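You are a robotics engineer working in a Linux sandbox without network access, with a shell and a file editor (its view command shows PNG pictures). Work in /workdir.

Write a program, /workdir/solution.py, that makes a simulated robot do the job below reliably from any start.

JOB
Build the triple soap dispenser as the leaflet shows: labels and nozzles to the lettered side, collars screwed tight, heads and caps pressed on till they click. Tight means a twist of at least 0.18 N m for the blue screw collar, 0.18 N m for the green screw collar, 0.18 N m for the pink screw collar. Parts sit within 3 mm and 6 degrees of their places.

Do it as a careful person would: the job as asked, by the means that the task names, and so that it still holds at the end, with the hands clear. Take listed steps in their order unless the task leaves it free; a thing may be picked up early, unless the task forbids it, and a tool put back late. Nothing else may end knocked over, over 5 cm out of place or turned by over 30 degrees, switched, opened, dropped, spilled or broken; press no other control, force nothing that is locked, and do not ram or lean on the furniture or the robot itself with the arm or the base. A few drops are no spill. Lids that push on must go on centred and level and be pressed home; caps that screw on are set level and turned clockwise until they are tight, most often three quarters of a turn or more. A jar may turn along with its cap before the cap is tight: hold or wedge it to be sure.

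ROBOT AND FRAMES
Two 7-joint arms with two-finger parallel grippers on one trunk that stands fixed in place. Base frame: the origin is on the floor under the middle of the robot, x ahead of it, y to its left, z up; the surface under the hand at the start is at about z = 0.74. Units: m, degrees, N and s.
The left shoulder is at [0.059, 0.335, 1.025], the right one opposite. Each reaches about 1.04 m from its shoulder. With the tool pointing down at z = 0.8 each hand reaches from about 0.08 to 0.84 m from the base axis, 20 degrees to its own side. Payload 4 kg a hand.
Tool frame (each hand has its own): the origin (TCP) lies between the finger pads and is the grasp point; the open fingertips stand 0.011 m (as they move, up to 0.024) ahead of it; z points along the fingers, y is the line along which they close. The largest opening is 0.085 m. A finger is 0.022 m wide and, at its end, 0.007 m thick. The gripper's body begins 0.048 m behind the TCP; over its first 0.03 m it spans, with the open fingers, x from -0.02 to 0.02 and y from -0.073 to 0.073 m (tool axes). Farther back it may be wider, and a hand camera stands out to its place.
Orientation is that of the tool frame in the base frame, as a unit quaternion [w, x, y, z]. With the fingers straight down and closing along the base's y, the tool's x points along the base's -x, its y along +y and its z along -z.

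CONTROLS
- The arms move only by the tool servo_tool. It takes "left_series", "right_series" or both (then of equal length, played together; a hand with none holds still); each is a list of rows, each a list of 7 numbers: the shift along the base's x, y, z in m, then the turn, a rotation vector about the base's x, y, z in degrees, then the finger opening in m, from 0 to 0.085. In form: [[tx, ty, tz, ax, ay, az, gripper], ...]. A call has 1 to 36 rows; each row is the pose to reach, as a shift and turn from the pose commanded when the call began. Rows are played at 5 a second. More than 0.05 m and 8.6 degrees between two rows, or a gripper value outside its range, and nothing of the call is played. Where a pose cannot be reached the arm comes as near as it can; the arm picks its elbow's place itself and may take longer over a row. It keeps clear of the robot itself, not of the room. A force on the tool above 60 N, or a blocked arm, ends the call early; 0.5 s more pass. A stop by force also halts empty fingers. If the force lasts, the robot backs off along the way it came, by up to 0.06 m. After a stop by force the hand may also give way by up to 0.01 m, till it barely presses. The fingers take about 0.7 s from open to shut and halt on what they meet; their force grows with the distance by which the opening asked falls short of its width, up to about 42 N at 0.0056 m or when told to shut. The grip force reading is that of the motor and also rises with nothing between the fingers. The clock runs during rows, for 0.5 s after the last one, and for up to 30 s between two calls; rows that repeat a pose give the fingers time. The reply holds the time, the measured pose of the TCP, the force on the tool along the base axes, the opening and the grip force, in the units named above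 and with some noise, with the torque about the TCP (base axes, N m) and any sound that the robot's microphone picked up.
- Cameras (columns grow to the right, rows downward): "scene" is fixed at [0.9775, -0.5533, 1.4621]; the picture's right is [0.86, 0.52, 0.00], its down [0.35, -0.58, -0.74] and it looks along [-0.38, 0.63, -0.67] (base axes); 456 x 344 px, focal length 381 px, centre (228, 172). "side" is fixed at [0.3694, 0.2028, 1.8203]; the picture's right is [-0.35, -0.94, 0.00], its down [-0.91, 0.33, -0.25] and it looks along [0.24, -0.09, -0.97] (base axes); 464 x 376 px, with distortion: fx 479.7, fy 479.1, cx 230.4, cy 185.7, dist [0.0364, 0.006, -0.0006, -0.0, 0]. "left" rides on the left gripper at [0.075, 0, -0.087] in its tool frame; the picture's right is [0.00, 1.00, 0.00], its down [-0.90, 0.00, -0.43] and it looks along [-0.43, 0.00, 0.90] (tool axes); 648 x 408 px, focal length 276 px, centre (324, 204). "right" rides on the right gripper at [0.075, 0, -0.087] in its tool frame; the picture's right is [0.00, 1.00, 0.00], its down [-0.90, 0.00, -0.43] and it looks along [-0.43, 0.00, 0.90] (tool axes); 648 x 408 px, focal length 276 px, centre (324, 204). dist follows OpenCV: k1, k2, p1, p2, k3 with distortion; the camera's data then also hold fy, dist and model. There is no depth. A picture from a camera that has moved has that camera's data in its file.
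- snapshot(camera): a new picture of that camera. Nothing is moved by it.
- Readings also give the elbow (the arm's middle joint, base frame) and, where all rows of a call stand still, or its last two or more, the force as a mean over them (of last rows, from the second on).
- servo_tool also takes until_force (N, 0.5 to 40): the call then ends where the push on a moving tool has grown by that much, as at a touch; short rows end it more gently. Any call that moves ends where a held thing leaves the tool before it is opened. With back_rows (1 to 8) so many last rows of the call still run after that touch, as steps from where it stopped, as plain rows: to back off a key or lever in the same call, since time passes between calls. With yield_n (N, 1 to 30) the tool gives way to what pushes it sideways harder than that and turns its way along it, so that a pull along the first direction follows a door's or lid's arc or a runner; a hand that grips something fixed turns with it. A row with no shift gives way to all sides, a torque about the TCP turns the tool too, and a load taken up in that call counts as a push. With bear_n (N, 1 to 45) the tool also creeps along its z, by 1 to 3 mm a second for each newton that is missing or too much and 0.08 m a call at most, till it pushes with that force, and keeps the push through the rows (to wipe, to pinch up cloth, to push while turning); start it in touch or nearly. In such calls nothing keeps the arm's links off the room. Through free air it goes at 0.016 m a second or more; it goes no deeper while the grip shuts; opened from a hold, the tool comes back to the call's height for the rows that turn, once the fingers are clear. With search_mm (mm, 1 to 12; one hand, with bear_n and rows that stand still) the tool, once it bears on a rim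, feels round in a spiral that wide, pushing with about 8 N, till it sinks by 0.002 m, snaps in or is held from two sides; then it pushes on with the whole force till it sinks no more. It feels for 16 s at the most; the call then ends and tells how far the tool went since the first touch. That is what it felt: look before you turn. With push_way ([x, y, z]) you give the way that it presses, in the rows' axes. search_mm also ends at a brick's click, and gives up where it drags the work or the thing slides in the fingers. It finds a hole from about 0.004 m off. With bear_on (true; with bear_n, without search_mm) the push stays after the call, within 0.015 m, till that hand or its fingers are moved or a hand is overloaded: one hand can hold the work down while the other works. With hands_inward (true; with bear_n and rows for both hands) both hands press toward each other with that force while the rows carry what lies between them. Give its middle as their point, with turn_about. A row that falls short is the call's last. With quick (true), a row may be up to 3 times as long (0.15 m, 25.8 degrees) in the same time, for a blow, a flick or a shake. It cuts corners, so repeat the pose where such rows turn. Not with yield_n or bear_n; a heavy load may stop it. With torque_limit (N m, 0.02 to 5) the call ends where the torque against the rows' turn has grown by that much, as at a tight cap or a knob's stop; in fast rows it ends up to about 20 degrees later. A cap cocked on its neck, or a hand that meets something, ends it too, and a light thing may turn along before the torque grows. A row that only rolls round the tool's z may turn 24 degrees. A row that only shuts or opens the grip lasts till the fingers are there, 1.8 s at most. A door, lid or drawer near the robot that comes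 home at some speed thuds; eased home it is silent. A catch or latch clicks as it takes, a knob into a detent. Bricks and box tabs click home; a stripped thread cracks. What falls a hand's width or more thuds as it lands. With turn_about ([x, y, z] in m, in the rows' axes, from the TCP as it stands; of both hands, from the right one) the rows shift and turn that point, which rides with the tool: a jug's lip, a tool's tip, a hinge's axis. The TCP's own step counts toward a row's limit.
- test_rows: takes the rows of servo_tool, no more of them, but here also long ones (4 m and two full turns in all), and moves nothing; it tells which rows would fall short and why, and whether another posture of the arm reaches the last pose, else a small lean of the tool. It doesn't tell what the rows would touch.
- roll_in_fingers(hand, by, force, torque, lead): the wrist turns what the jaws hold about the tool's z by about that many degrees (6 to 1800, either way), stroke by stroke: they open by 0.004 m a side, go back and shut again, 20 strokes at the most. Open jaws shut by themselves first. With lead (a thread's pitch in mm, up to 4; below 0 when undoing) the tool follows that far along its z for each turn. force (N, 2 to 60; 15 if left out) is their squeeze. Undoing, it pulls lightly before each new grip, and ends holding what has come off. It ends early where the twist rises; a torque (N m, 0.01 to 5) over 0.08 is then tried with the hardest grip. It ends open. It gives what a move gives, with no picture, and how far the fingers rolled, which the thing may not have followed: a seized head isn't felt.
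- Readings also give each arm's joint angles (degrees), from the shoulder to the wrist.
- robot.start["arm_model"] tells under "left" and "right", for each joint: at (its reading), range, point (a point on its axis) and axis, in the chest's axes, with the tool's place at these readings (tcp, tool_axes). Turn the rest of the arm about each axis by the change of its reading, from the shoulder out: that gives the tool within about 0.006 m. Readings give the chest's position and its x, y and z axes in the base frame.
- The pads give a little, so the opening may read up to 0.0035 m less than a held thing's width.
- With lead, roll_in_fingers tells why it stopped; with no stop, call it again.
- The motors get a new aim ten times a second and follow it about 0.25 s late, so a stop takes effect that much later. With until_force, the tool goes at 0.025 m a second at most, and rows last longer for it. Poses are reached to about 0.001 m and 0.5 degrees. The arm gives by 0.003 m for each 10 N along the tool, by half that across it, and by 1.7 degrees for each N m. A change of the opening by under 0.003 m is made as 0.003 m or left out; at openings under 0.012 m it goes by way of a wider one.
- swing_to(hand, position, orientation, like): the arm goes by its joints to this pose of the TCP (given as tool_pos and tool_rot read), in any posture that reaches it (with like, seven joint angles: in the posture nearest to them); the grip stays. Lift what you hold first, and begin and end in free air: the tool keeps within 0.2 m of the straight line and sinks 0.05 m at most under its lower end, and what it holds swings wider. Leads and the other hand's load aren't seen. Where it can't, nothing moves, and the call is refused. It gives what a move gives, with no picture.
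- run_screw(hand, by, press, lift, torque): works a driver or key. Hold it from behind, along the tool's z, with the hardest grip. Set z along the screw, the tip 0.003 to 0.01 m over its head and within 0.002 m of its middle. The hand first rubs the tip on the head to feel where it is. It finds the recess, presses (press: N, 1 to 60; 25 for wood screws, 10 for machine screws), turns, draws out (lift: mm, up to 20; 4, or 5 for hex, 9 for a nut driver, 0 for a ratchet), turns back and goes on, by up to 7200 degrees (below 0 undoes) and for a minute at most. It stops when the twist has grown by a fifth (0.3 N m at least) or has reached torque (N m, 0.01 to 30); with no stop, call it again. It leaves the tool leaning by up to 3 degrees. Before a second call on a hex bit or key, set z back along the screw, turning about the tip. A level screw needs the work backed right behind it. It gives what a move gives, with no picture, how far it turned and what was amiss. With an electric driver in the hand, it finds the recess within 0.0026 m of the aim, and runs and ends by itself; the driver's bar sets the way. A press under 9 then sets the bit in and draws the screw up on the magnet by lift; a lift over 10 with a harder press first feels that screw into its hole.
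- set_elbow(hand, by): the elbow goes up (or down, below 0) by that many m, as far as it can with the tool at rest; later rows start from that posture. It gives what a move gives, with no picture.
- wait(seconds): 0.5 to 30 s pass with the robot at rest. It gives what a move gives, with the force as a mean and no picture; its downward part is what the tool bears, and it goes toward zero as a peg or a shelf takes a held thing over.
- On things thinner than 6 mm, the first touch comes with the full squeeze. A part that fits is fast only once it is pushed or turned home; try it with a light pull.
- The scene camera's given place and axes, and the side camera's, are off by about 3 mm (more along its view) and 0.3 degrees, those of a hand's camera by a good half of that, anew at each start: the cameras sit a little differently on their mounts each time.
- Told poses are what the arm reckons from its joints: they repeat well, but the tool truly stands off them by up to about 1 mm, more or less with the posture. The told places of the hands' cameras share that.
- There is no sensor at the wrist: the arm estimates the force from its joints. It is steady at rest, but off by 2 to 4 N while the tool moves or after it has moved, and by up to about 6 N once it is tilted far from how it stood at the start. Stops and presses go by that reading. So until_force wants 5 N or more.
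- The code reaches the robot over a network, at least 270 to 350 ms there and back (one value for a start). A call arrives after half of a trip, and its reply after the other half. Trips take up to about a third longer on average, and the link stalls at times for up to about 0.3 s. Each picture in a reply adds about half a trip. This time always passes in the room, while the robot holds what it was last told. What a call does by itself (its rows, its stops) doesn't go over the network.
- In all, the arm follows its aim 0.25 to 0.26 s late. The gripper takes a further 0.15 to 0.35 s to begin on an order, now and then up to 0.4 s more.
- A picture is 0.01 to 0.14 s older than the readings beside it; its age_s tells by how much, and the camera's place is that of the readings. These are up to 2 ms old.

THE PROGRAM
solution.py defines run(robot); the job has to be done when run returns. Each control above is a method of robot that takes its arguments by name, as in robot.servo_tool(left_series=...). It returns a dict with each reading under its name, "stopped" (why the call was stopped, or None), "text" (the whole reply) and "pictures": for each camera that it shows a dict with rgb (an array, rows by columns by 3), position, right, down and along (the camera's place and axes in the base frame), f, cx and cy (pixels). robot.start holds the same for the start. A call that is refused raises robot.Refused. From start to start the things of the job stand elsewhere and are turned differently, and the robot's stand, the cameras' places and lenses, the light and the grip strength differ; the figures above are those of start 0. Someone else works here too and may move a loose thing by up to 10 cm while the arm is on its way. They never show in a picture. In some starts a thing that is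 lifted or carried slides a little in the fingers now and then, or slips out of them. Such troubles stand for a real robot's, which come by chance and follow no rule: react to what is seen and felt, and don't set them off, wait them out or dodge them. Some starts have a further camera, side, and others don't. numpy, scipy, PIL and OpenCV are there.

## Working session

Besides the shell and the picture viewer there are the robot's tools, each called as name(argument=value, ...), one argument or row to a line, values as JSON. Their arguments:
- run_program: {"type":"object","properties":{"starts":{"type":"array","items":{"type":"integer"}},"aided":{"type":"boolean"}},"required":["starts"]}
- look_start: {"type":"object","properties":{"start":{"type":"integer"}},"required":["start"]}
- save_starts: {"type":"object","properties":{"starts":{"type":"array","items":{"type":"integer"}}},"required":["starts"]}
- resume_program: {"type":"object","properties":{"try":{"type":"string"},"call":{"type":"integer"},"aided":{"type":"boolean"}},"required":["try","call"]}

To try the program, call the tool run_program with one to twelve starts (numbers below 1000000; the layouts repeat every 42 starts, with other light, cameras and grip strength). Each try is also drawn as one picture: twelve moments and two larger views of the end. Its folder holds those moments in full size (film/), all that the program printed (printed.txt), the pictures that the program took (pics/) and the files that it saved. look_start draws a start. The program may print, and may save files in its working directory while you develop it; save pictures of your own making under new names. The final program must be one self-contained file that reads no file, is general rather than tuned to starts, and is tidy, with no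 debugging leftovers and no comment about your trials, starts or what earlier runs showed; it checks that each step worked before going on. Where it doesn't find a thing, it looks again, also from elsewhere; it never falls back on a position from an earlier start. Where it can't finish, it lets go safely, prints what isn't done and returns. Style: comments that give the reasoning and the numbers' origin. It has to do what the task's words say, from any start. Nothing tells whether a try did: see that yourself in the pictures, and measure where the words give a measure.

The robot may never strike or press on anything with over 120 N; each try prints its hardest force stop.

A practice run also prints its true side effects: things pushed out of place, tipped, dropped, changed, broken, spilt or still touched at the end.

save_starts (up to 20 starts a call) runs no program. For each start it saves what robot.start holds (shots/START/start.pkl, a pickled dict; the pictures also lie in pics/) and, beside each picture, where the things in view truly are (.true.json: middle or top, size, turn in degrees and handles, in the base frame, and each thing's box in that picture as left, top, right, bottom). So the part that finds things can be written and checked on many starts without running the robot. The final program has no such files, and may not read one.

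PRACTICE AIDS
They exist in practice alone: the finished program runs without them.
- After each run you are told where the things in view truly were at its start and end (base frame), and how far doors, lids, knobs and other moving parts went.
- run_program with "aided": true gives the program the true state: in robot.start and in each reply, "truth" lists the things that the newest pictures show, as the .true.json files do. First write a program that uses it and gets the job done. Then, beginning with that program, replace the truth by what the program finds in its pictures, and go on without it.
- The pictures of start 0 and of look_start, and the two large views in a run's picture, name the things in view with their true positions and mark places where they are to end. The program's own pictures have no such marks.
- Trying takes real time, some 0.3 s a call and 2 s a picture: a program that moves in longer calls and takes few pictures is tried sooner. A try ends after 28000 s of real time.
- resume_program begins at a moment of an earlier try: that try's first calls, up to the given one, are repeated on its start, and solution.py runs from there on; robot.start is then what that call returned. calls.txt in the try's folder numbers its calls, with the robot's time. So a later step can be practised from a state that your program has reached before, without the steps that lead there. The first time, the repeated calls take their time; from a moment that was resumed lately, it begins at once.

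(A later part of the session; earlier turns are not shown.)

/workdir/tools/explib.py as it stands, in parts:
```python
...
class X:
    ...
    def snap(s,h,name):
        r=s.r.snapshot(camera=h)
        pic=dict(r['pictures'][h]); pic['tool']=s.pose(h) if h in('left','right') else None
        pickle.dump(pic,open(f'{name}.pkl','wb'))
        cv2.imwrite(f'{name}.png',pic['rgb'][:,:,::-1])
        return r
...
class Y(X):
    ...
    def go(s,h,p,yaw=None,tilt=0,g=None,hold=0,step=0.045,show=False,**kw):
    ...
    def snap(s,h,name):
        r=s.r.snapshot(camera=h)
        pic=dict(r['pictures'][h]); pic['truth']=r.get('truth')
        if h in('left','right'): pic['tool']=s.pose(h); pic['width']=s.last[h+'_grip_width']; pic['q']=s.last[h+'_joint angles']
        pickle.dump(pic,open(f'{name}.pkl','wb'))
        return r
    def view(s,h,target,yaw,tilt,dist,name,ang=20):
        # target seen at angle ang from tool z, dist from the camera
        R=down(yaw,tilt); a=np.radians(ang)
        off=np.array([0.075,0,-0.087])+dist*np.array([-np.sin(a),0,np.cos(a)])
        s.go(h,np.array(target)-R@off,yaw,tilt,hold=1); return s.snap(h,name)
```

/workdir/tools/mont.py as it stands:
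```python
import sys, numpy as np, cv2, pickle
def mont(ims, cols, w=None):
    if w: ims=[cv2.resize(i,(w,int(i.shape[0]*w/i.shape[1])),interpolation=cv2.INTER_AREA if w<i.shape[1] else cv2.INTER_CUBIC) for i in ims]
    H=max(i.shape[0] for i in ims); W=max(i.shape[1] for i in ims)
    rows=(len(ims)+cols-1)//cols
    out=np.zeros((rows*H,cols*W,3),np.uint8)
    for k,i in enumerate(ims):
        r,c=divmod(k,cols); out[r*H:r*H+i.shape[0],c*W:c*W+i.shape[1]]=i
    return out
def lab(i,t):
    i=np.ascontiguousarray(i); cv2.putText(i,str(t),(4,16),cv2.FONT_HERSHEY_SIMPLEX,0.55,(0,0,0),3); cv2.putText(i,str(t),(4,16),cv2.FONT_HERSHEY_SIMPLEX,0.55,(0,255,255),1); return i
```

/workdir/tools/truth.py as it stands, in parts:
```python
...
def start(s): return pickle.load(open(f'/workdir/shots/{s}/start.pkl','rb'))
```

```bash
cd /workdir; cat tools/explib.py > solution.py; cat >> solution.py <<'EOF'
def run(robot):
    x=Y(robot)
    x.go('left',[0.40,0.45,1.05],90)
    x.go('right',[0.44,-0.16,1.0],-158)
    x.go('right',[0.50,-0.24,1.0],-158)
    x.view('right',[0.438,-0.273,0.83],-158,35,0.17,f'rack5',ang=25)
    x.go('right',[0.50,-0.24,1.0],-158)
    x.go('right',[0.50,-0.47,0.95],0)
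    for k,y in enumerate((0,-90)): x.view('right',[0.501,-0.444,0.75],y,0,0.135,f'head{k}',ang=25)
    x.go('right',[0.50,-0.47,0.95],-90)
    x.go('right',[0.50,-0.50,0.95],-270)
    x.view('right',[0.501,-0.444,0.75],-270,0,0.135,f'head2',ang=25)
    x.view('right',[0.501,-0.444,0.75],-270,30,0.15,f'head3',ang=30)
    x.go('right',[0.50,-0.50,0.95],-270)
    x.go('right',[0.314,-0.36,0.95],-270)
    x.view('right',[0.314,-0.329,0.75],-270,0,0.135,f'collar0',ang=25)
    x.view('right',[0.314,-0.329,0.75],-270,25,0.15,f'collar1',ang=30)
    x.go('right',[0.314,-0.36,0.95],-270)
    x.go('right',[0.40,-0.40,0.95],-90)
    x.go('right',[0.314,-0.36,0.95],-90)
    x.view('right',[0.314,-0.329,0.75],-90,0,0.15,f'collar2',ang=25)
    x.go('right',[0.314,-0.36,1.0],-90)
    for k,g in enumerate((0.085,0.06,0.045,0.03,0.015,0.0)):
        x.go('right',[0.45,-0.50,0.9] if k else [0.45,-0.50,1.0],-90,g=g,hold=4,show=True); x.snap('right',f'grip{k}')
    x.go('right',[0.45,-0.45,1.0],-90,g=0.085)
    x.go('right',[0.45,-0.2,0.95],-90)
    x.snap('scene','scene0'); x.snap('side','side0')
    x.go('left',[0.45,0.2,1.0],270)
    x.go('left',[0.45,0.02,0.97],270,60); x.snap('left','other0')
    x.go('right',[0.45,-0.2,0.95],0,hold=1); x.snap('left','other1')
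    x.go('right',[0.45,-0.2,0.95],0,g=0.045,hold=4); x.snap('left','other2')
    x.go('right',[0.45,-0.2,0.95],0,g=0.02,hold=4); x.snap('left','other3')
    x.go('right',[0.45,-0.2,0.95],-90,g=0.045,hold=1); x.snap('left','other4')
    x.go('right',[0.45,-0.2,0.95],-90,g=0.02,hold=4); x.snap('left','other5')
    x.go('right',[0.45,-0.2,0.95],-90,g=0.0,hold=4); x.snap('left','other6')
EOF
```

```text
(no output)
```

run_program(
  starts=[37],
)

```text
start 37: the program ran to its end; ended at 110 s after 63 calls; force stops 0; side effects: none; picture: runs/007_start37/film.png
truly, at the start (base frame, m): dispenser stand middle [0.446, -0.052, 0.796], turned -3.0 degrees; blue dispenser bottle middle [0.587, 0.171, 0.796], turned -138.0 degrees; pump insert middle [0.42, -0.227, 0.812], turned -68.0 degrees; green dispenser bottle middle [0.562, 0.341, 0.796], turned 55.0 degrees; pump insert middle [0.438, -0.273, 0.812], turned -68.0 degrees; pink dispenser bottle middle [0.295, 0.141, 0.796], turned 155.0 degrees; pump insert middle [0.457, -0.319, 0.812], turned -68.0 degrees; yoke plate middle [0.481, 0.17, 0.758], turned -88.0 degrees; blue screw collar middle [0.621, -0.252, 0.749], turned -95.0 degrees; blue pump head middle [0.612, -0.154, 0.75], turned 87.0 degrees; green screw collar middle [0.314, -0.329, 0.749], turned -44.0 degrees; green pump head middle [0.31, -0.464, 0.75], turned 49.0 degrees; pink screw collar middle [0.284, -0.251, 0.749], turned -111.0 degrees; pink pump head middle [0.501, -0.444, 0.75], turned -97.0 degrees; lock cap middle [0.401, 0.186, 0.749], turned -12.0 degrees; lock cap middle [0.301, 0.245, 0.749], turned -79.0 degrees
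truly, at the end (base frame, m): dispenser stand middle [0.446, -0.052, 0.796], turned -3.0 degrees; blue dispenser bottle middle [0.587, 0.171, 0.796], turned -138.0 degrees; pump insert middle [0.42, -0.227, 0.812], turned -68.0 degrees; green dispenser bottle middle [0.562, 0.341, 0.796], turned 55.0 degrees; pump insert middle [0.438, -0.273, 0.812], turned -68.0 degrees; pink dispenser bottle middle [0.295, 0.141, 0.796], turned 155.0 degrees; pump insert middle [0.457, -0.319, 0.812], turned -68.0 degrees; yoke plate middle [0.481, 0.17, 0.758], turned -88.0 degrees; blue screw collar middle [0.621, -0.252, 0.749], turned -95.0 degrees; blue pump head middle [0.612, -0.154, 0.75], turned 87.0 degrees; green screw collar middle [0.314, -0.329, 0.749], turned -44.0 degrees; green pump head middle [0.31, -0.464, 0.75], turned 49.0 degrees; pink screw collar middle [0.284, -0.251, 0.749], turned -111.0 degrees; pink pump head middle [0.501, -0.444, 0.75], turned -97.0 degrees; lock cap middle [0.401, 0.186, 0.749], turned -12.0 degrees; lock cap middle [0.301, 0.245, 0.749], turned -79.0 degrees
go [ 0.45 -0.5   1.  ] yaw -90 tilt 0 err 0.4mm 0.6deg t 63.8 [0.4497, -0.4999, 1.0002] F [1.0, -0.4, -0.2] T [0.1, 0.24, 0.03] w 0.0853 gf 0.0 q [-54.9, 25.2, -46.0, 91.4, 18.8, 72.0, 95.4] {'stopped': None}
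go [ 0.45 -0.5   0.9 ] yaw -90 tilt 0 err 0.7mm 0.4deg t 66.6 [0.4504, -0.4995, 0.8998] F [-0.1, 0.2, 1.1] T [-0.04, 0.12, 0.02] w 0.0605 gf 0.1 q [-51.7, 31.7, -41.4, 102.2, 25.1, 55.6, 90.3] {'stopped': None}
go [ 0.45 -0.5   0.9 ] yaw -90 tilt 0 err 0.4mm 0.1deg t 69.0 [0.4501, -0.5004, 0.9] F [0.4, 0.3, 1.0] T [-0.04, 0.24, 0.15] w 0.0451 gf 0.1 q [-52.0, 31.7, -41.5, 102.2, 24.8, 55.5, 90.4] {'stopped': None}
go [ 0.45 -0.5   0.9 ] yaw -90 tilt 0 err 0.3mm 0.1deg t 71.4 [0.4501, -0.5003, 0.9] F [0.4, 0.3, 1.0] T [-0.05, 0.24, 0.14] w 0.0304 gf 0.0 q [-52.0, 31.7, -41.5, 102.2, 24.8, 55.5, 90.4] {'stopped': None}
go [ 0.45 -0.5   0.9 ] yaw -90 tilt 0 err 1.1mm 0.1deg t 73.8 [0.4492, -0.4992, 0.9] F [-0.1, -0.8, 0.8] T [0.13, 0.02, 0.04] w 0.0151 gf 0.0 q [-51.9, 31.6, -41.5, 102.4, 24.8, 55.4, 90.3] {'stopped': None}
go [ 0.45 -0.5   0.9 ] yaw -90 tilt 0 err 0.5mm 0.1deg t 76.2 [0.4498, -0.5004, 0.8998] F [0.2, 0.3, 0.2] T [-0.08, 0.26, -0.07] w 0.0 gf 30.6 q [-52.0, 31.7, -41.5, 102.2, 24.8, 55.5, 90.4] {'stopped': None}
```

```bash
cd /workdir; ls runs; mkdir -p geo; cp runs/006_start37/*.pkl runs/007_start37/*.pkl geo/; cat runs/007_start37/printed.txt | cut -c1-260; python3 -c "
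import sys; sys.path.insert(0,'tools')
from mont import *
def L(n): return lab(pickle.load(open(f'geo/{n}.pkl','rb'))['rgb'][:,:,::-1],n)
cv2.imwrite('view/a.png',mont([L(n) for n in 'stand0 stand1 yoke0 bottle0 bottle1 bottle4 cap0 cap2 post0'.split()],3))
cv2.imwrite('view/b.png',mont([L(n) for n in 'rack0 rack4 rack5 head0 head3 collar1 other0 other1 other5'.split()],3))
"
```

```text
004_start1
005_start0
006_start37
007_start37
go [ 0.45 -0.5   1.  ] yaw -90 tilt 0 err 0.4mm 0.6deg t 63.8 [0.4497, -0.4999, 1.0002] F [1.0, -0.4, -0.2] T [0.1, 0.24, 0.03] w 0.0853 gf 0.0 q [-54.9, 25.2, -46.0, 91.4, 18.8, 72.0, 95.4] {'stopped': None}
go [ 0.45 -0.5   0.9 ] yaw -90 tilt 0 err 0.7mm 0.4deg t 66.6 [0.4504, -0.4995, 0.8998] F [-0.1, 0.2, 1.1] T [-0.04, 0.12, 0.02] w 0.0605 gf 0.1 q [-51.7, 31.7, -41.4, 102.2, 25.1, 55.6, 90.3] {'stopped': None}
go [ 0.45 -0.5   0.9 ] yaw -90 tilt 0 err 0.4mm 0.1deg t 69.0 [0.4501, -0.5004, 0.9] F [0.4, 0.3, 1.0] T [-0.04, 0.24, 0.15] w 0.0451 gf 0.1 q [-52.0, 31.7, -41.5, 102.2, 24.8, 55.5, 90.4] {'stopped': None}
go [ 0.45 -0.5   0.9 ] yaw -90 tilt 0 err 0.3mm 0.1deg t 71.4 [0.4501, -0.5003, 0.9] F [0.4, 0.3, 1.0] T [-0.05, 0.24, 0.14] w 0.0304 gf 0.0 q [-52.0, 31.7, -41.5, 102.2, 24.8, 55.5, 90.4] {'stopped': None}
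go [ 0.45 -0.5   0.9 ] yaw -90 tilt 0 err 1.1mm 0.1deg t 73.8 [0.4492, -0.4992, 0.9] F [-0.1, -0.8, 0.8] T [0.13, 0.02, 0.04] w 0.0151 gf 0.0 q [-51.9, 31.6, -41.5, 102.4, 24.8, 55.4, 90.3] {'stopped': None}
go [ 0.45 -0.5   0.9 ] yaw -90 tilt 0 err 0.5mm 0.1deg t 76.2 [0.4498, -0.5004, 0.8998] F [0.2, 0.3, 0.2] T [-0.08, 0.26, -0.07] w 0.0 gf 30.6 q [-52.0, 31.7, -41.5, 102.2, 24.8, 55.5, 90.4] {'stopped': None}
```

View /workdir/view/a.png

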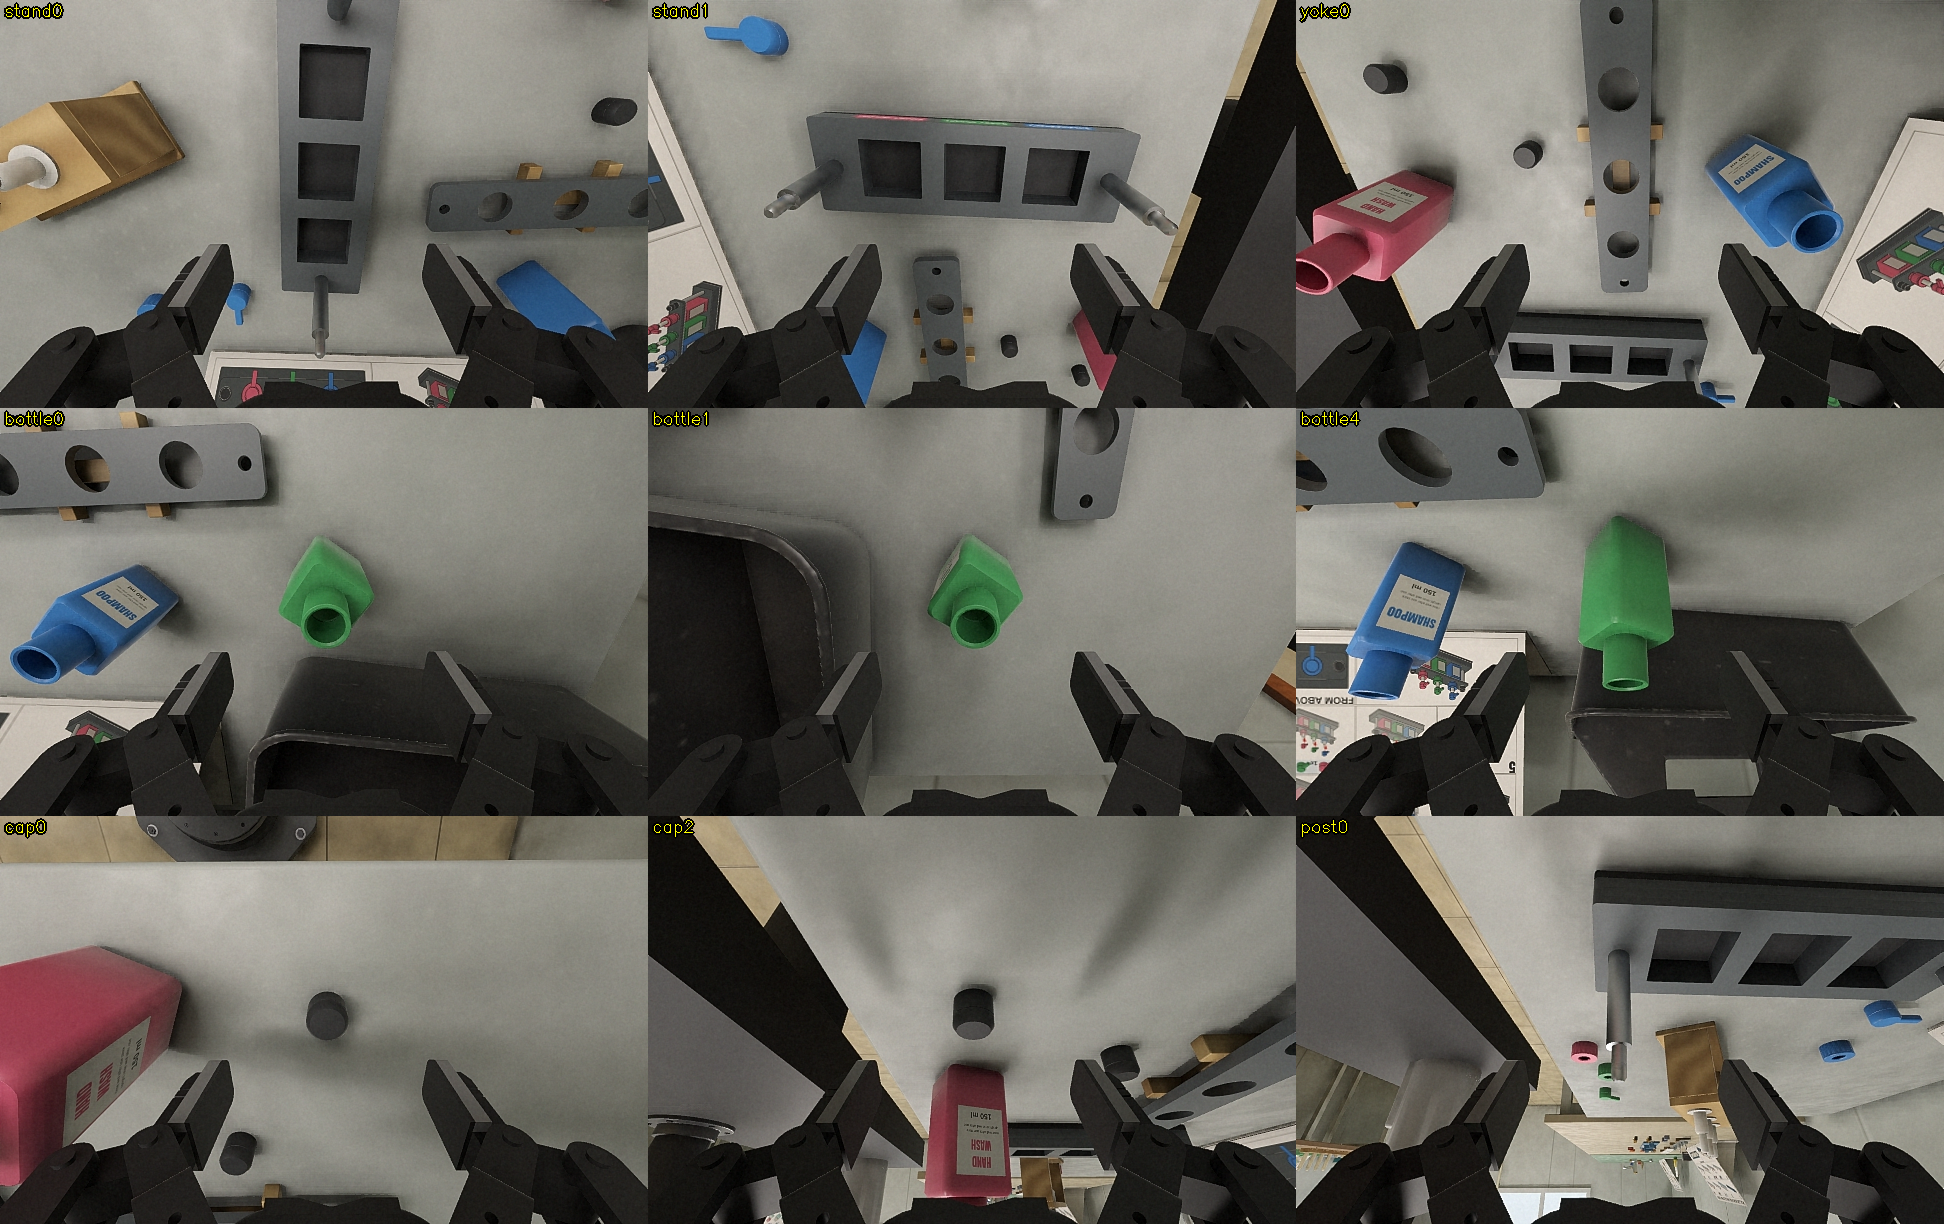

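View /workdir/view/b.png

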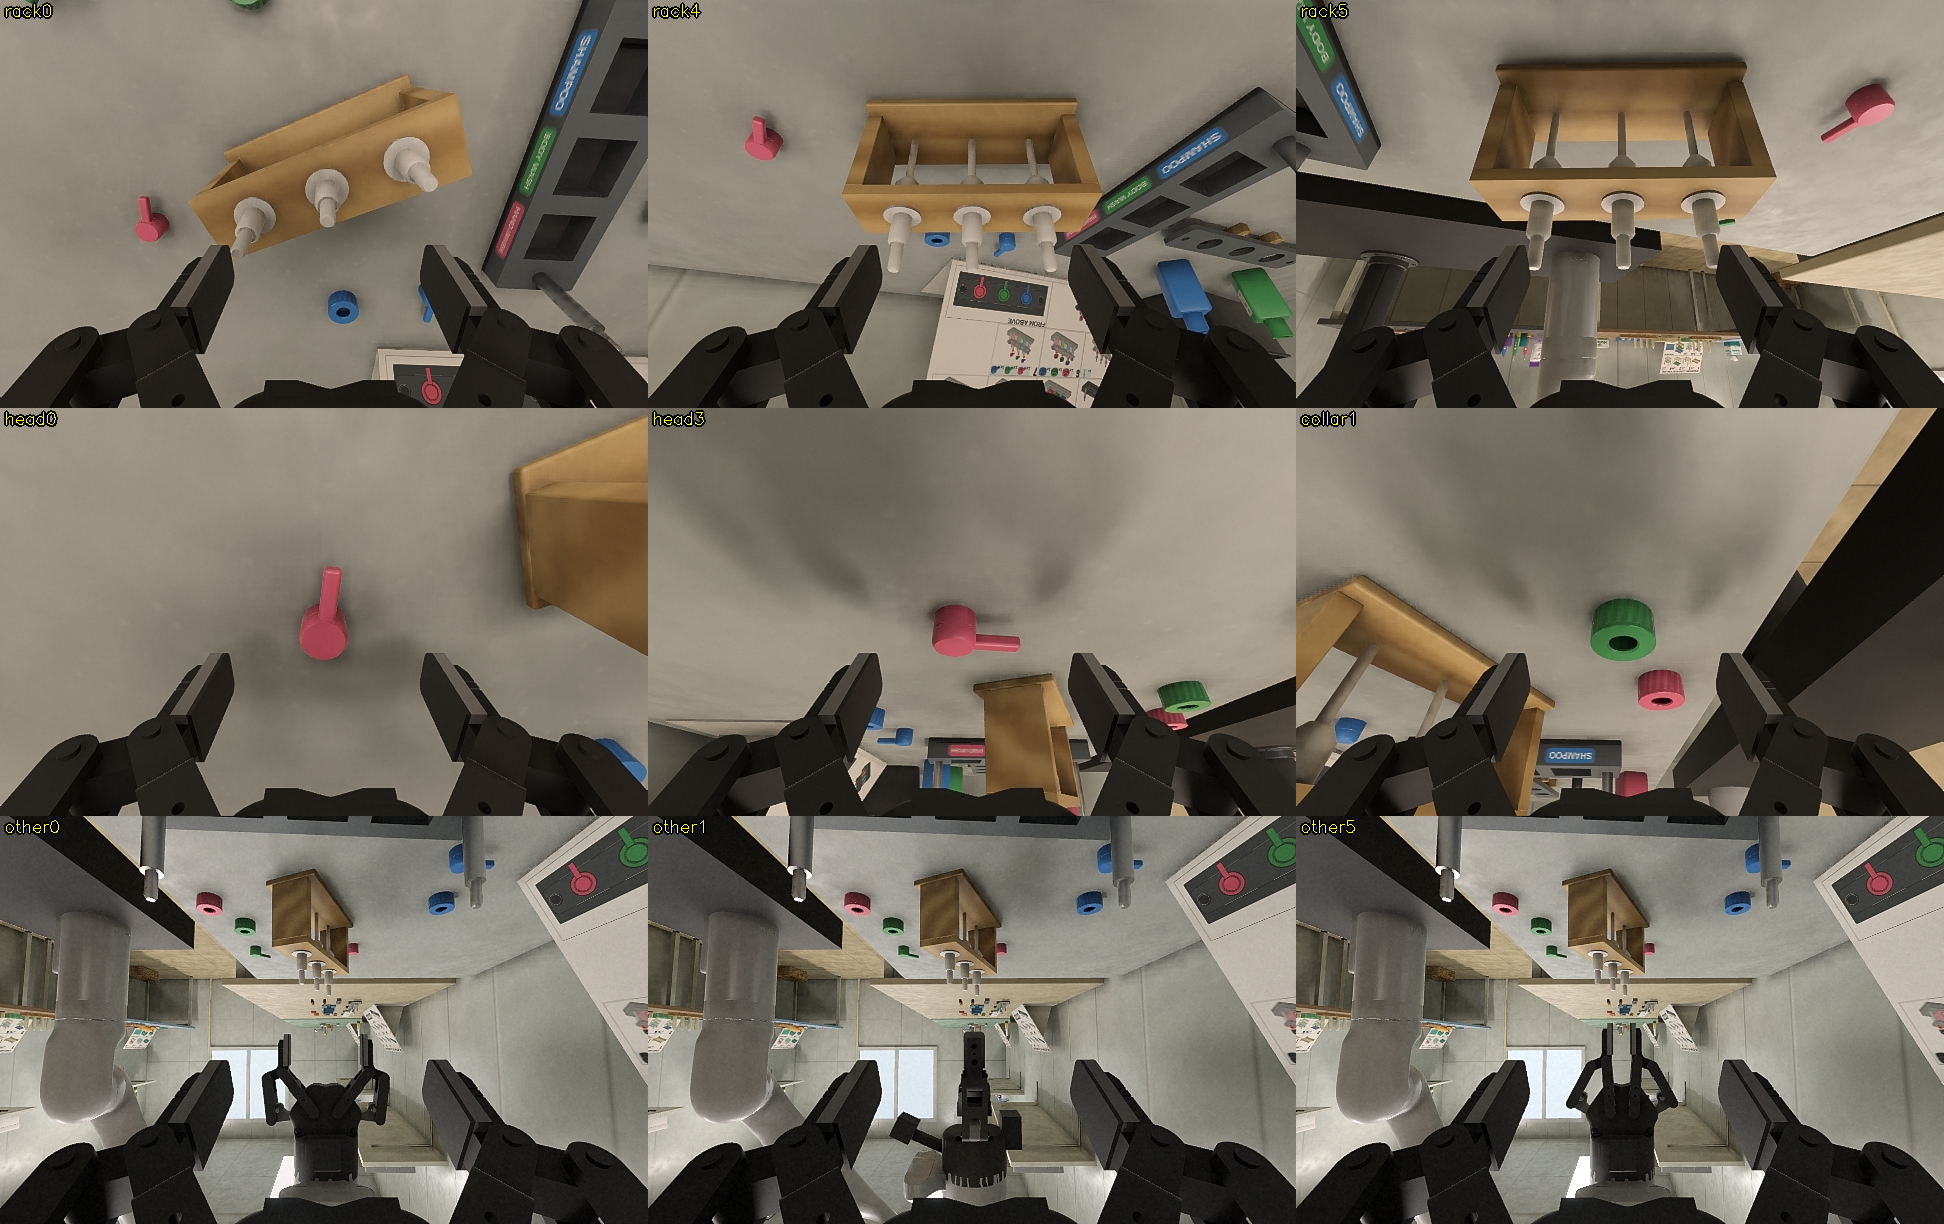

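```bash
cd /workdir; python3 -c "
import sys; sys.path.insert(0,'tools')
from mont import *
def Z(n,x,y,w=100,h=100,k=4.8):
    im=pickle.load(open(f'geo/{n}.pkl','rb'))['rgb'][:,:,::-1]
    c=im[max(0,y-h//2):y+h//2,max(0,x-w//2):x+w//2]
    return lab(cv2.resize(c,(480,480),interpolation=cv2.INTER_CUBIC),n)
cv2.imwrite('view/a.png',mont([Z('post0',322,225),Z('stand1',500,205),Z('bottle4',330,240,120,120),Z('bottle0',326,190,130,130),Z('cap2',326,200,70,70),Z('rack5',326,215,120,120),Z('head3',328,222),Z('collar1',327,222)],4))
"
```

```text
(no output)
```

View /workdir/view/a.png

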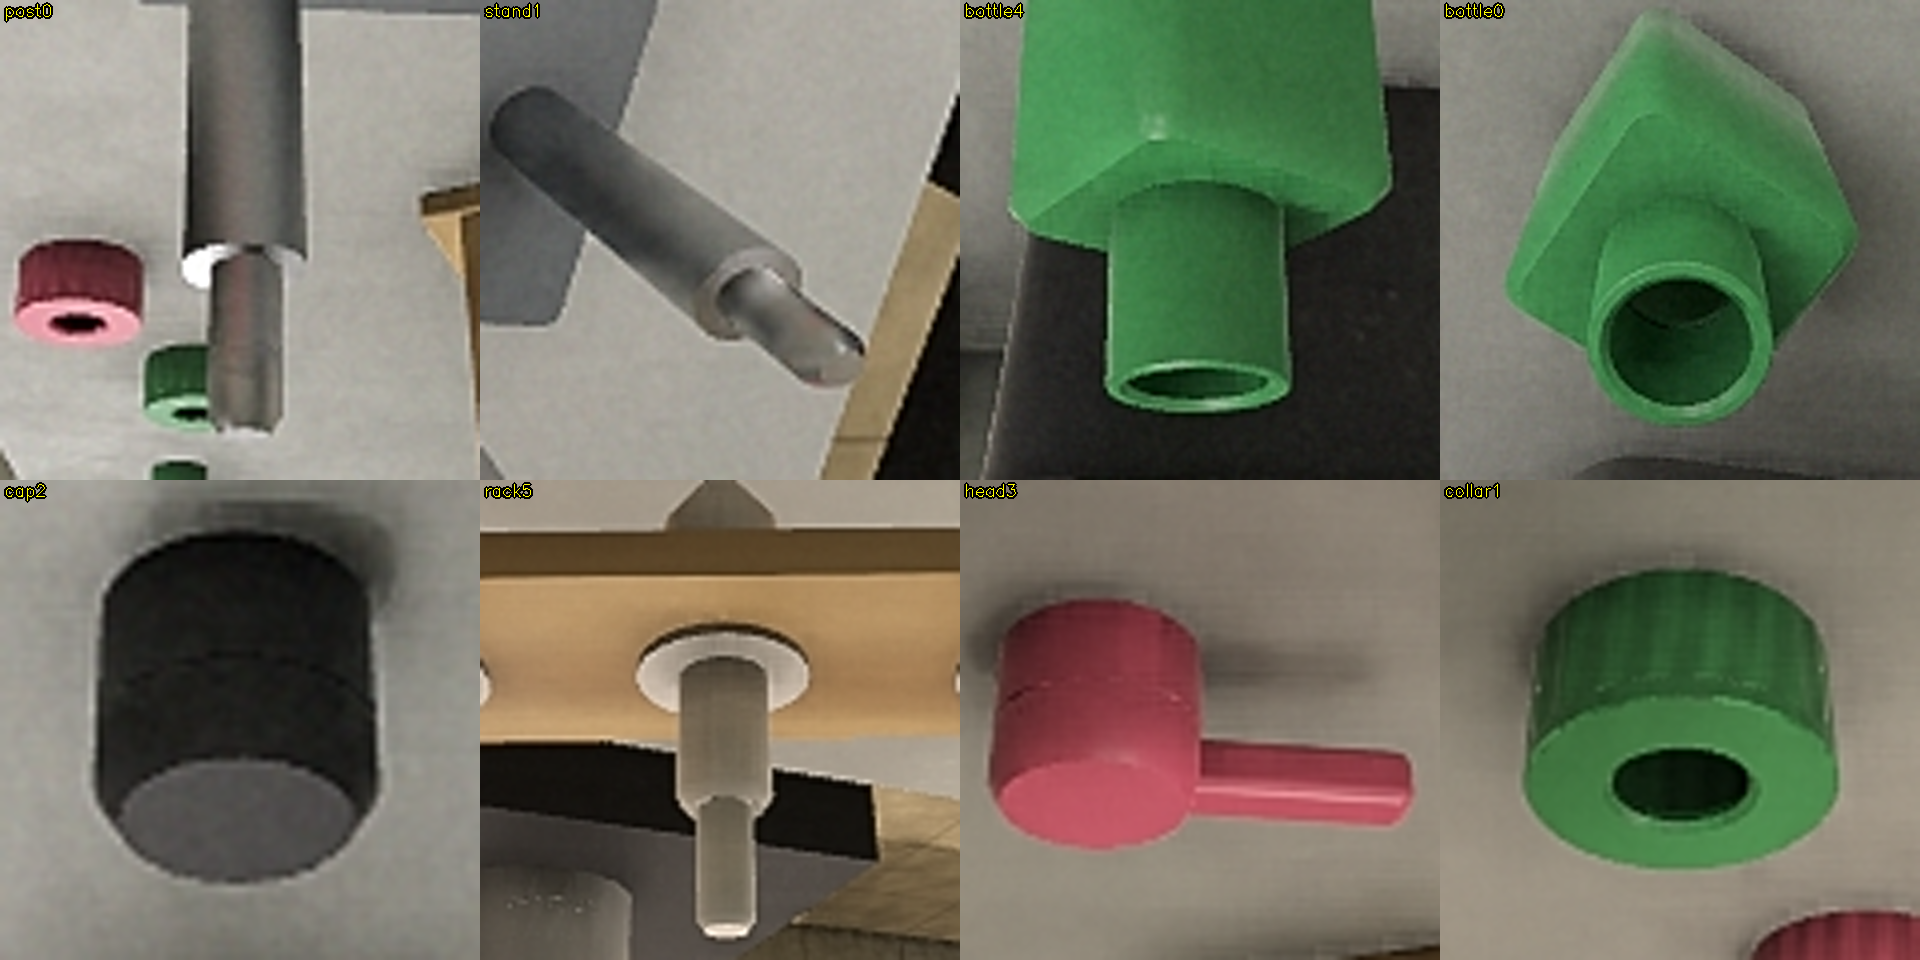

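```bash
cd /workdir; mkdir -p src; cat > src/a_head.py <<'EOF'
"""Builds the triple soap dispenser in the leaflet's order."""
import itertools
import math

import cv2
import numpy as np
from scipy.ndimage import gaussian_filter1d
from scipy.spatial.transform import Rotation
EOF
cat > src/b_geom.py <<'EOF'
# ------------------------------------------------------------------------------------------------
# Poses are 4x4 matrices, lengths are metres and angles degrees, as in the robot's controls.
# ------------------------------------------------------------------------------------------------

def frame(at=(0, 0, 0), axes=None):
    pose = np.eye(4)
    pose[:3, 3] = at
    if axes is not None:
        pose[:3, :3] = axes
    return pose


def turn(vector):
    return Rotation.from_rotvec(vector, degrees=True).as_matrix()


def turn_between(start, end):
    """The rotation vector, about the base's axes, that leads from one pose to the other."""
    return Rotation.from_matrix(end[:3, :3] @ start[:3, :3].T).as_rotvec(degrees=True)


def upright(x, y, z, yaw=0.0):
    return frame((x, y, z), turn((0, 0, yaw)))


def inverse(pose):
    return frame(-pose[:3, :3].T @ pose[:3, 3], pose[:3, :3].T)


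def carry(pose, points):
    return np.asarray(points) @ pose[:3, :3].T + pose[:3, 3]


def shifted(pose, x=0.0, y=0.0, z=0.0):
    return frame((x, y, z)) @ pose


def yaw_of(pose):
    return math.degrees(math.atan2(pose[1, 0] - pose[0, 1], pose[0, 0] + pose[1, 1]))


def lean_of(pose):
    """How far a part's own z leans from the vertical."""
    return math.degrees(math.acos(np.clip(pose[2, 2], -1, 1)))


def wrap(angle, period=360.0):
    return (angle + period / 2) % period - period / 2


def length(vector):
    return float(np.linalg.norm(vector))


def heading(angle):
    return np.array([math.cos(math.radians(angle)), math.sin(math.radians(angle)), 0.0])
EOF
cat > src/c_shape.py <<'EOF'
# ------------------------------------------------------------------------------------------------
# Shapes: every part is a few upright prisms. The same model serves for seeing and for clearance.
# ------------------------------------------------------------------------------------------------

class Prism:
    """A rectangle of half sides a, b at (x, y), widened all round by r, from z0 up to z1; with no
    rectangle it is a cylinder. Sizes are given in mm. `edges` names the edges that show well
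    enough to fit on: t(op), b(ottom), s(ides), in capitals if only where they form the outline."""

    def __init__(self, r, z0, z1, a=0.0, b=0.0, x=0.0, y=0.0, edges="TBS", n=28):
        self.r, self.z0, self.z1 = r / 1e3, z0 / 1e3, z1 / 1e3
        self.half, self.mid = np.array([a, b]) / 1e3, np.array([x, y]) / 1e3
        self.edges = edges
        self.ring, self.out = self._ring(n)

    def _ring(self, n):
        """About n points round the cross-section, with their outward normals."""
        points, normals = [], []
        if not self.half.any():
            normals = [heading(360 * k / n)[:2] for k in range(n)]
            points = [self.r * normal for normal in normals]
        else:
            for side in range(4):
                normal, along = heading(90 * side)[:2], heading(90 * side + 90)[:2]
                reach, span = self.half[side % 2], self.half[1 - side % 2]
                count = max(1, round(n * span / self.half.sum() / 2))
                for k in range(count):
                    points.append(normal * (reach + self.r) + along * span * ((2 * k + 1) / count - 1) * 0.94)
                    normals.append(normal)
        return np.array(points) + self.mid, np.array(normals)

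    def flat_distance(self, xy):
        """Signed distance from the cross-section."""
        d = np.abs(xy - self.mid) - self.half
        return np.linalg.norm(np.maximum(d, 0), axis=-1) + np.minimum(d.max(axis=-1), 0) - self.r

    def distance(self, points):
        flat = self.flat_distance(points[..., :2])
        up = np.maximum(self.z0 - points[..., 2], points[..., 2] - self.z1)
        return np.hypot(np.maximum(flat, 0), np.maximum(up, 0)) + np.minimum(np.maximum(flat, up), 0)

    def side_lines(self, eye):
        """The two upright lines where the wall turns away from the eye: foot points and normals."""
        to_eye = eye[:2] - self.mid
        lines = []
        for sign in (1, -1):
            corner = np.zeros(2)
            for _ in range(3):
                way = to_eye - corner
                spread = math.acos(min(1.0, self.r / max(length(way), 1e-6)))
                normal = heading(math.degrees(math.atan2(way[1], way[0]) + sign * spread))[:2]
                corner = np.sign(normal) * self.half
            lines.append((self.mid + corner + self.r * normal, normal))
        return lines


class Shape:
    """Solids less holes. `look` tells how its outline stands out: by 'hue', as 'dark', or 'any' way."""

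    def __init__(self, solids, holes=(), look="any"):
        self.solids, self.holes, self.look = solids, holes, look
        self.height = max(s.z1 for s in solids)
        self.radius = max(length(np.abs(s.mid) + s.half) + s.r for s in solids)

    def distance(self, points):
        return np.min([s.distance(points) for s in self.solids], axis=0)

    def blocks(self, points, eye, beyond=0.0):
        """Whether the shape lies between each point and the eye, or up to `beyond` times as far
        behind the point. All in the shape's frame."""
        way = eye - points
        rise = np.where(np.abs(way[:, 2]) < 1e-9, 1e-9, way[:, 2])
        flat = np.maximum((way[:, :2] ** 2).sum(axis=1), 1e-12)
        skin = 0.0002
        hit = np.zeros(len(points), bool)
        for s in self.solids:
            ends = (np.array([[s.z0 + skin], [s.z1 - skin]]) - points[:, 2]) / rise
            nearest = ((s.mid - points[:, :2]) * way[:, :2]).sum(axis=1) / flat
            reach = (length(s.half) + s.r) / np.sqrt(flat)
            first = np.maximum(np.maximum(ends.min(axis=0), nearest - reach), -beyond)
            last = np.minimum(np.minimum(ends.max(axis=0), nearest + reach), 1.0)
            test = np.flatnonzero((last > first) & ~hit)
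            if len(test):
                t = first[test] + np.linspace(0, 1, 11)[:, None] * (last - first)[test]
                along = points[test] + t[..., None] * way[test]
                inside = s.flat_distance(along[..., :2]) < -skin
                for h in self.holes:
                    if h.z0 < s.z1 and h.z1 > s.z0:
                        inside &= h.distance(along) > skin
                hit[test] = inside.any(axis=0)
        return hit

    def edges(self, eye):
        """Edge points as seen from the eye: place, direction across the edge (out of the solid or
        hole), whether it is a hole's, and whether it is in sight. All in the shape's frame."""
        rows = []
        for s in (*self.solids, *self.holes):
            hole = s in self.holes
            for letter in s.edges:
                if letter in "sS":
                    count = int(np.clip((s.z1 - s.z0) / 0.004, 2, 10))
                    heights = s.z0 + (s.z1 - s.z0) * (np.arange(count) + 0.5) / count
                    for foot, normal in s.side_lines(eye):
                        rows.append(np.column_stack([np.tile(foot, (count, 1)), heights, np.tile(
                            [*normal, 0, 0, 0, 1, hole, letter == "S"], (count, 1))]))
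                else:
                    z, up = (s.z1, 1.0) if letter in "tT" else (s.z0, -1.0)
                    one = np.ones(len(s.ring))
                    rows.append(np.column_stack([s.ring, z * one, s.out, (0 if hole else up) * one, -s.out[:, 1],
                                                 s.out[:, 0], 0 * one, hole * one, letter.isupper() * one]))
        rows = np.concatenate(rows)
        points, outward, tangent = rows[:, :3], rows[:, 3:6], rows[:, 6:9]
        hole, outline_only = rows[:, 9] > 0, rows[:, 10] > 0
        across = np.cross(tangent, eye - points)
        across /= np.maximum(np.linalg.norm(across, axis=1, keepdims=True), 1e-9)
        across *= np.where((across * outward).sum(axis=1) < 0, -1.0, 1.0)[:, None]
        outline = ~self.blocks(points + 0.0008 * across, eye, beyond=2.0) & ~hole
        seen = ~self.blocks(points, eye) & (outline | ~outline_only)
        return points, across, hole, outline, seen
EOF
cat > tools/calib_shapes.py <<'EOF'
import sys,pickle; sys.path.insert(0,'/workdir/tools')
from mont import *
for f in ('a_head','b_geom','c_shape'): exec(open(f'/workdir/src/{f}.py').read())
from scipy.optimize import least_squares
def load(n):
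    p=pickle.load(open(f'/workdir/geo/{n}.pkl','rb'))
    A=np.array([p['right'],p['down'],p['along']]).T; u,_,vt=np.linalg.svd(A)
    p['T']=frame(p['position'],u@vt); p['name']=n; p['img']=p['rgb'].astype(np.float32)
    p['hand']='left' if n[:4] in('stan','yoke','bott','cap0','cap1','cap2','post','othe') else 'right'
    return p
GM=np.zeros((408,648),np.uint8)
cv2.fillPoly(GM,[np.array([[0,408],[0,370],[50,325],[120,315],[195,240],[232,240],[240,280],[205,350],[235,408],[250,375],[400,375],[420,408],[450,350],[415,280],[420,240],[455,240],[535,315],[600,325],[648,370],[648,408]])],1)
def proj(T,P,p):
    c=carry(inverse(T),P); return c[:,:2]/c[:,2:]*p['f']+[p['cx']-.5,p['cy']-.5]
def search(p,uv,n,R,mode,hue):
    s=np.arange(-R-3,R+3.01,.5); t=n[:,::-1]*[1,-1]
    prof=0
    for k in(-1,0,1):
        g=(uv[:,None]+s[None,:,None]*n[:,None]+k*t[:,None]).astype(np.float32)
        prof=prof+cv2.remap(p['img'],g[...,0],g[...,1],cv2.INTER_LINEAR,borderMode=cv2.BORDER_REPLICATE)/3
    d=gaussian_filter1d(prof,1.6,axis=1,order=1)*2
    resp=np.where((mode==0)[:,None],-(d@hue),np.where((mode==1)[:,None],d.mean(2),np.sqrt((d**2).mean(2))))
    sc=resp*np.exp(-.5*(s/(R*.8))**2); sc[:,np.abs(s)>R]=-1
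    pk=np.zeros_like(sc,bool); pk[:,1:-1]=(resp[:,1:-1]>=resp[:,:-2])&(resp[:,1:-1]>=resp[:,2:])
    sc[~pk]=-1
    k=np.clip(sc.argmax(1),1,len(s)-2); i=np.arange(len(k))
    a,b,c=resp[i,k-1],resp[i,k],resp[i,k+1]
    off=s[k]+.5*np.clip(.5*(a-c)/np.minimum(a-2*b+c,-1e-6),-1,1)
    return off,np.where(sc[i,k]>0,b,0)
def calibrate(items,params,cams,free_cam=True,Rs=(7,5,3,2,2),draw=None,sig=None):
    """items: list of (shapefun(params)->(Shape,pose,hue), [views])"""
    names=list(params); x=np.array([params[k] for k in names],float); x0=x.copy()
    hands=list(cams); c0=np.concatenate([cams[h] for h in hands]); x=np.r_[x,c0]
    def unpack(x): return dict(zip(names,x)),{h:x[len(names)+6*i:len(names)+6*i+6] for i,h in enumerate(hands)}
    def geo(x):
        P,C=unpack(x); out=[]
        for fun,views in items:
            sh,pose,hue=fun(P)
            for p in views:
                c=C[p['hand']]; T=p['T']@frame(c[:3]/1e3,turn(c[3:]))
                eye=carry(inverse(pose),T[:3,3])
                out.append((p,sh,pose,hue,T,sh.edges(eye)))
        return out
    for R in Rs:
        obs=[]
        for p,sh,pose,hue,T,(pts,ac,hole,outl,seen) in geo(x):
            uv=proj(T,carry(pose,pts),p); n=proj(T,carry(pose,pts+1e-4*ac),p)-uv
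            tg=proj(T,carry(pose,pts+1e-4*np.cross(ac,pts-carry(inverse(pose),T[:3,3]))),p)-uv
            m=tg[:,::-1]*[1,-1]; m/=np.linalg.norm(m,axis=1,keepdims=True); n=m*np.sign((m*n).sum(1))[:,None]
            ok=seen&(uv[:,0]>5)&(uv[:,0]<642)&(uv[:,1]>5)&(uv[:,1]<402)
            ok[ok]=GM[uv[ok,1].astype(int),uv[ok,0].astype(int)]==0
            mode=np.where(outl,{'hue':0,'dark':1,'any':2}[sh.look],np.where(hole&(sh.look=='hue'),1,2))
            off,st=search(p,uv,n,R,mode,hue); ok&=st>2
            obs.append((ok,uv+off[:,None]*n,n,np.minimum(1,st/8)))
        def res(x):
            r=[]
            for (p,sh,pose,hue,T,e),(ok,tg,n,w) in zip(geo(x),obs):
                if len(e[0])!=len(ok): raise Exception('count')
                r.append((((proj(T,carry(pose,e[0]),p)-tg)*n).sum(1)*w)[ok])
            r.append((x[:len(names)]-x0)/np.array([(sig or {}).get(k,30) for k in names]))
            r.append((x[len(names):]-c0)/np.tile([6,6,6,.6,.6,.6] if free_cam else [1e-3]*6,len(hands)))
            return np.concatenate(r)
        o=least_squares(res,x,loss='cauchy',f_scale=max(.3,R/6),max_nfev=6,diff_step=None,x_scale=1.0,jac=lambda x:np.array([(res(x+1e-3*e)-r0)/1e-3 for r0 in [res(x)] for e in np.eye(len(x))]).T)
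        x=o.x
    r=res(x); print('n',len(r),'median|r|',np.median(np.abs(r)).round(3))
    sd=np.sqrt(np.diag(np.linalg.inv(o.jac.T@o.jac)))*.3
    P,C=unpack(x); print(', '.join(f'{k}={v:.2f}({s:.2f})' for (k,v),s in zip(P.items(),sd))); print({h:c.round(2).tolist() for h,c in C.items()})
    if draw:
        ims=[]
        for (p,sh,pose,hue,T,e),(ok,tg,n,w) in zip(geo(x),obs):
            uv=proj(T,carry(pose,e[0]),p); lo=np.maximum(uv[ok].min(0)-8,0).astype(int); hi=(uv[ok].max(0)+8).astype(int)
            k=min(480/(hi-lo).max(),8)
            im=cv2.resize(p['rgb'][lo[1]:hi[1],lo[0]:hi[0],::-1],None,fx=k,fy=k,interpolation=cv2.INTER_CUBIC)
            for q,t,g,nn in zip(uv[e[4]],tg[e[4]],ok[e[4]],n[e[4]]):
                cv2.circle(im,tuple(((q-lo+.5)*k).astype(int)),1,(0,255,255) if g and abs((q-t)@nn)<.6 else (0,0,255),-1)
            ims.append(lab(im,p['name']))
        cv2.imwrite(draw,mont(ims,4))
    return P,C
EOF
cat > tools/cal1.py <<'EOF'
exec(open('/workdir/tools/calib_shapes.py').read())
def stand(P):
    so=[Prism(P['sr'],0,P['sh'],P['sa']-P['sr'],P['sb']-P['sr'],edges='t',n=60)]
    for k in(-1,1):
        so+=[Prism(P['pr'],P['sh'],P['ph'],x=k*P['px'],edges='Ts',n=12),Prism(P['nr'],P['ph'],P['nh'],x=k*P['px'],edges='Ts',n=12)]
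    ho=[Prism(0,P['fl'],P['sh']+1e-3,P['pk'],P['pk'],x=k*P['pitch'],edges='tb',n=24) for k in(-1,0,1)]
    return Shape(so,ho),upright(P['sx']/1e3,P['sy']/1e3,.74,P['syaw']),np.zeros(3)
def yoke(P):
    so=[Prism(6,0,8,P['ya']-6,P['yb']-6,edges='TB',n=60)]
    ho=[Prism(P['yr'],-1e-3,8.001,x=k*P['ypitch'],edges='t',n=20) for k in(-1,0,1)]+[Prism(P['ysr'],-1e-3,8.001,x=k*P['ypx'],edges='t',n=12) for k in(-1,1)]
    return Shape(so,ho,'dark'),upright(P['yx']/1e3,P['yy']/1e3,P['yz']/1e3,P['yyaw']),np.zeros(3)
def bottle(P):
    so=[Prism(P['brc'],0,P['bh'],P['ba']-P['brc'],P['ba']-P['brc'],edges='TBS',n=28),Prism(P['bnr'],P['bh'],P['bt'],edges='TS')]
    return Shape(so,[Prism(P['bir'],60,P['bt']+1e-3,edges='t')],'hue'),upright(P['bx']/1e3,P['by']/1e3,.74,P['byaw']),np.array([-.5,1,-.5])
def cap(P):
    so=[Prism(P['cr'],0,P['ch1'],edges='TBS'),Prism(P['cr2'],P['ch1'],P['ch'],edges='t')]
    return Shape(so,[],'dark'),upright(P['cx']/1e3,P['cy']/1e3,.74),np.zeros(3)
P=dict(sx=446,sy=-52,syaw=-3,sa=130,sb=40,sr=3,sh=24,fl=6,pk=25,pitch=66,px=113,pr=7,ph=94,nr=4,nh=113,
 yx=481,yy=170,yz=754,yyaw=-88,ya=127,yb=24,yr=15,ypitch=66,ysr=5,ypx=113,
 bx=562,by=341,byaw=55,ba=24,brc=6,bh=85,bnr=14,bt=113,bir=11,cx=301,cy=245,cr=10.5,ch1=17,cr2=8.5,ch=19)
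V=lambda s:[load(n) for n in s.split()]
calibrate([(stand,V('stand0 stand1 stand2 stand3 post0')),(yoke,V('yoke0 yoke1 yoke2 yoke3')),(bottle,V('bottle0 bottle1 bottle2 bottle3 bottle4')),(cap,V('cap0 cap1 cap2'))],P,{'left':np.zeros(6)},draw='/workdir/view/a.png',sig=dict(sr=.01))
EOF
sed -i 's/count = int(np.clip((s.z1 - s.z0) \/ 0.004, 2, 10))/count = s.side_count/; s/        self.edges = edges$/        self.edges, self.side_count = edges, max(2, n \/\/ 4)/' src/c_shape.py
time python3 tools/cal1.py
```

```text
n 2140 median|r| 0.15
sx=445.15(0.02), sy=-50.83(0.02), syaw=-3.37(0.04), sa=130.19(0.07), sb=40.09(0.03), sr=3.00(0.00), sh=29.47(0.13), fl=7.64(0.16), pk=24.67(0.02), pitch=68.10(0.03), px=114.21(0.05), pr=6.93(0.04), ph=93.48(0.15), nr=3.98(0.03), nh=110.44(0.13), yx=480.07(0.03), yy=170.34(0.03), yz=753.82(0.15), yyaw=-88.35(0.04), ya=127.05(0.11), yb=24.03(0.04), yr=15.30(0.03), ypitch=67.99(0.05), ysr=4.77(0.04), ypx=114.05(0.08), bx=560.88(0.03), by=341.78(0.02), byaw=54.51(0.21), ba=23.28(0.08), brc=3.42(0.36), bh=83.25(0.19), bnr=14.11(0.04), bt=111.56(0.11), bir=10.69(0.03), cx=299.49(0.03), cy=245.52(0.03), cr=10.36(0.03), ch1=15.45(0.16), cr2=8.56(0.03), ch=18.83(0.08)
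{'left': [-1.45, 0.5, -1.59, 0.02, -0.11, 0.27]}
real	0m34.093s
user	0m35.961s
sys	0m0.212s
```

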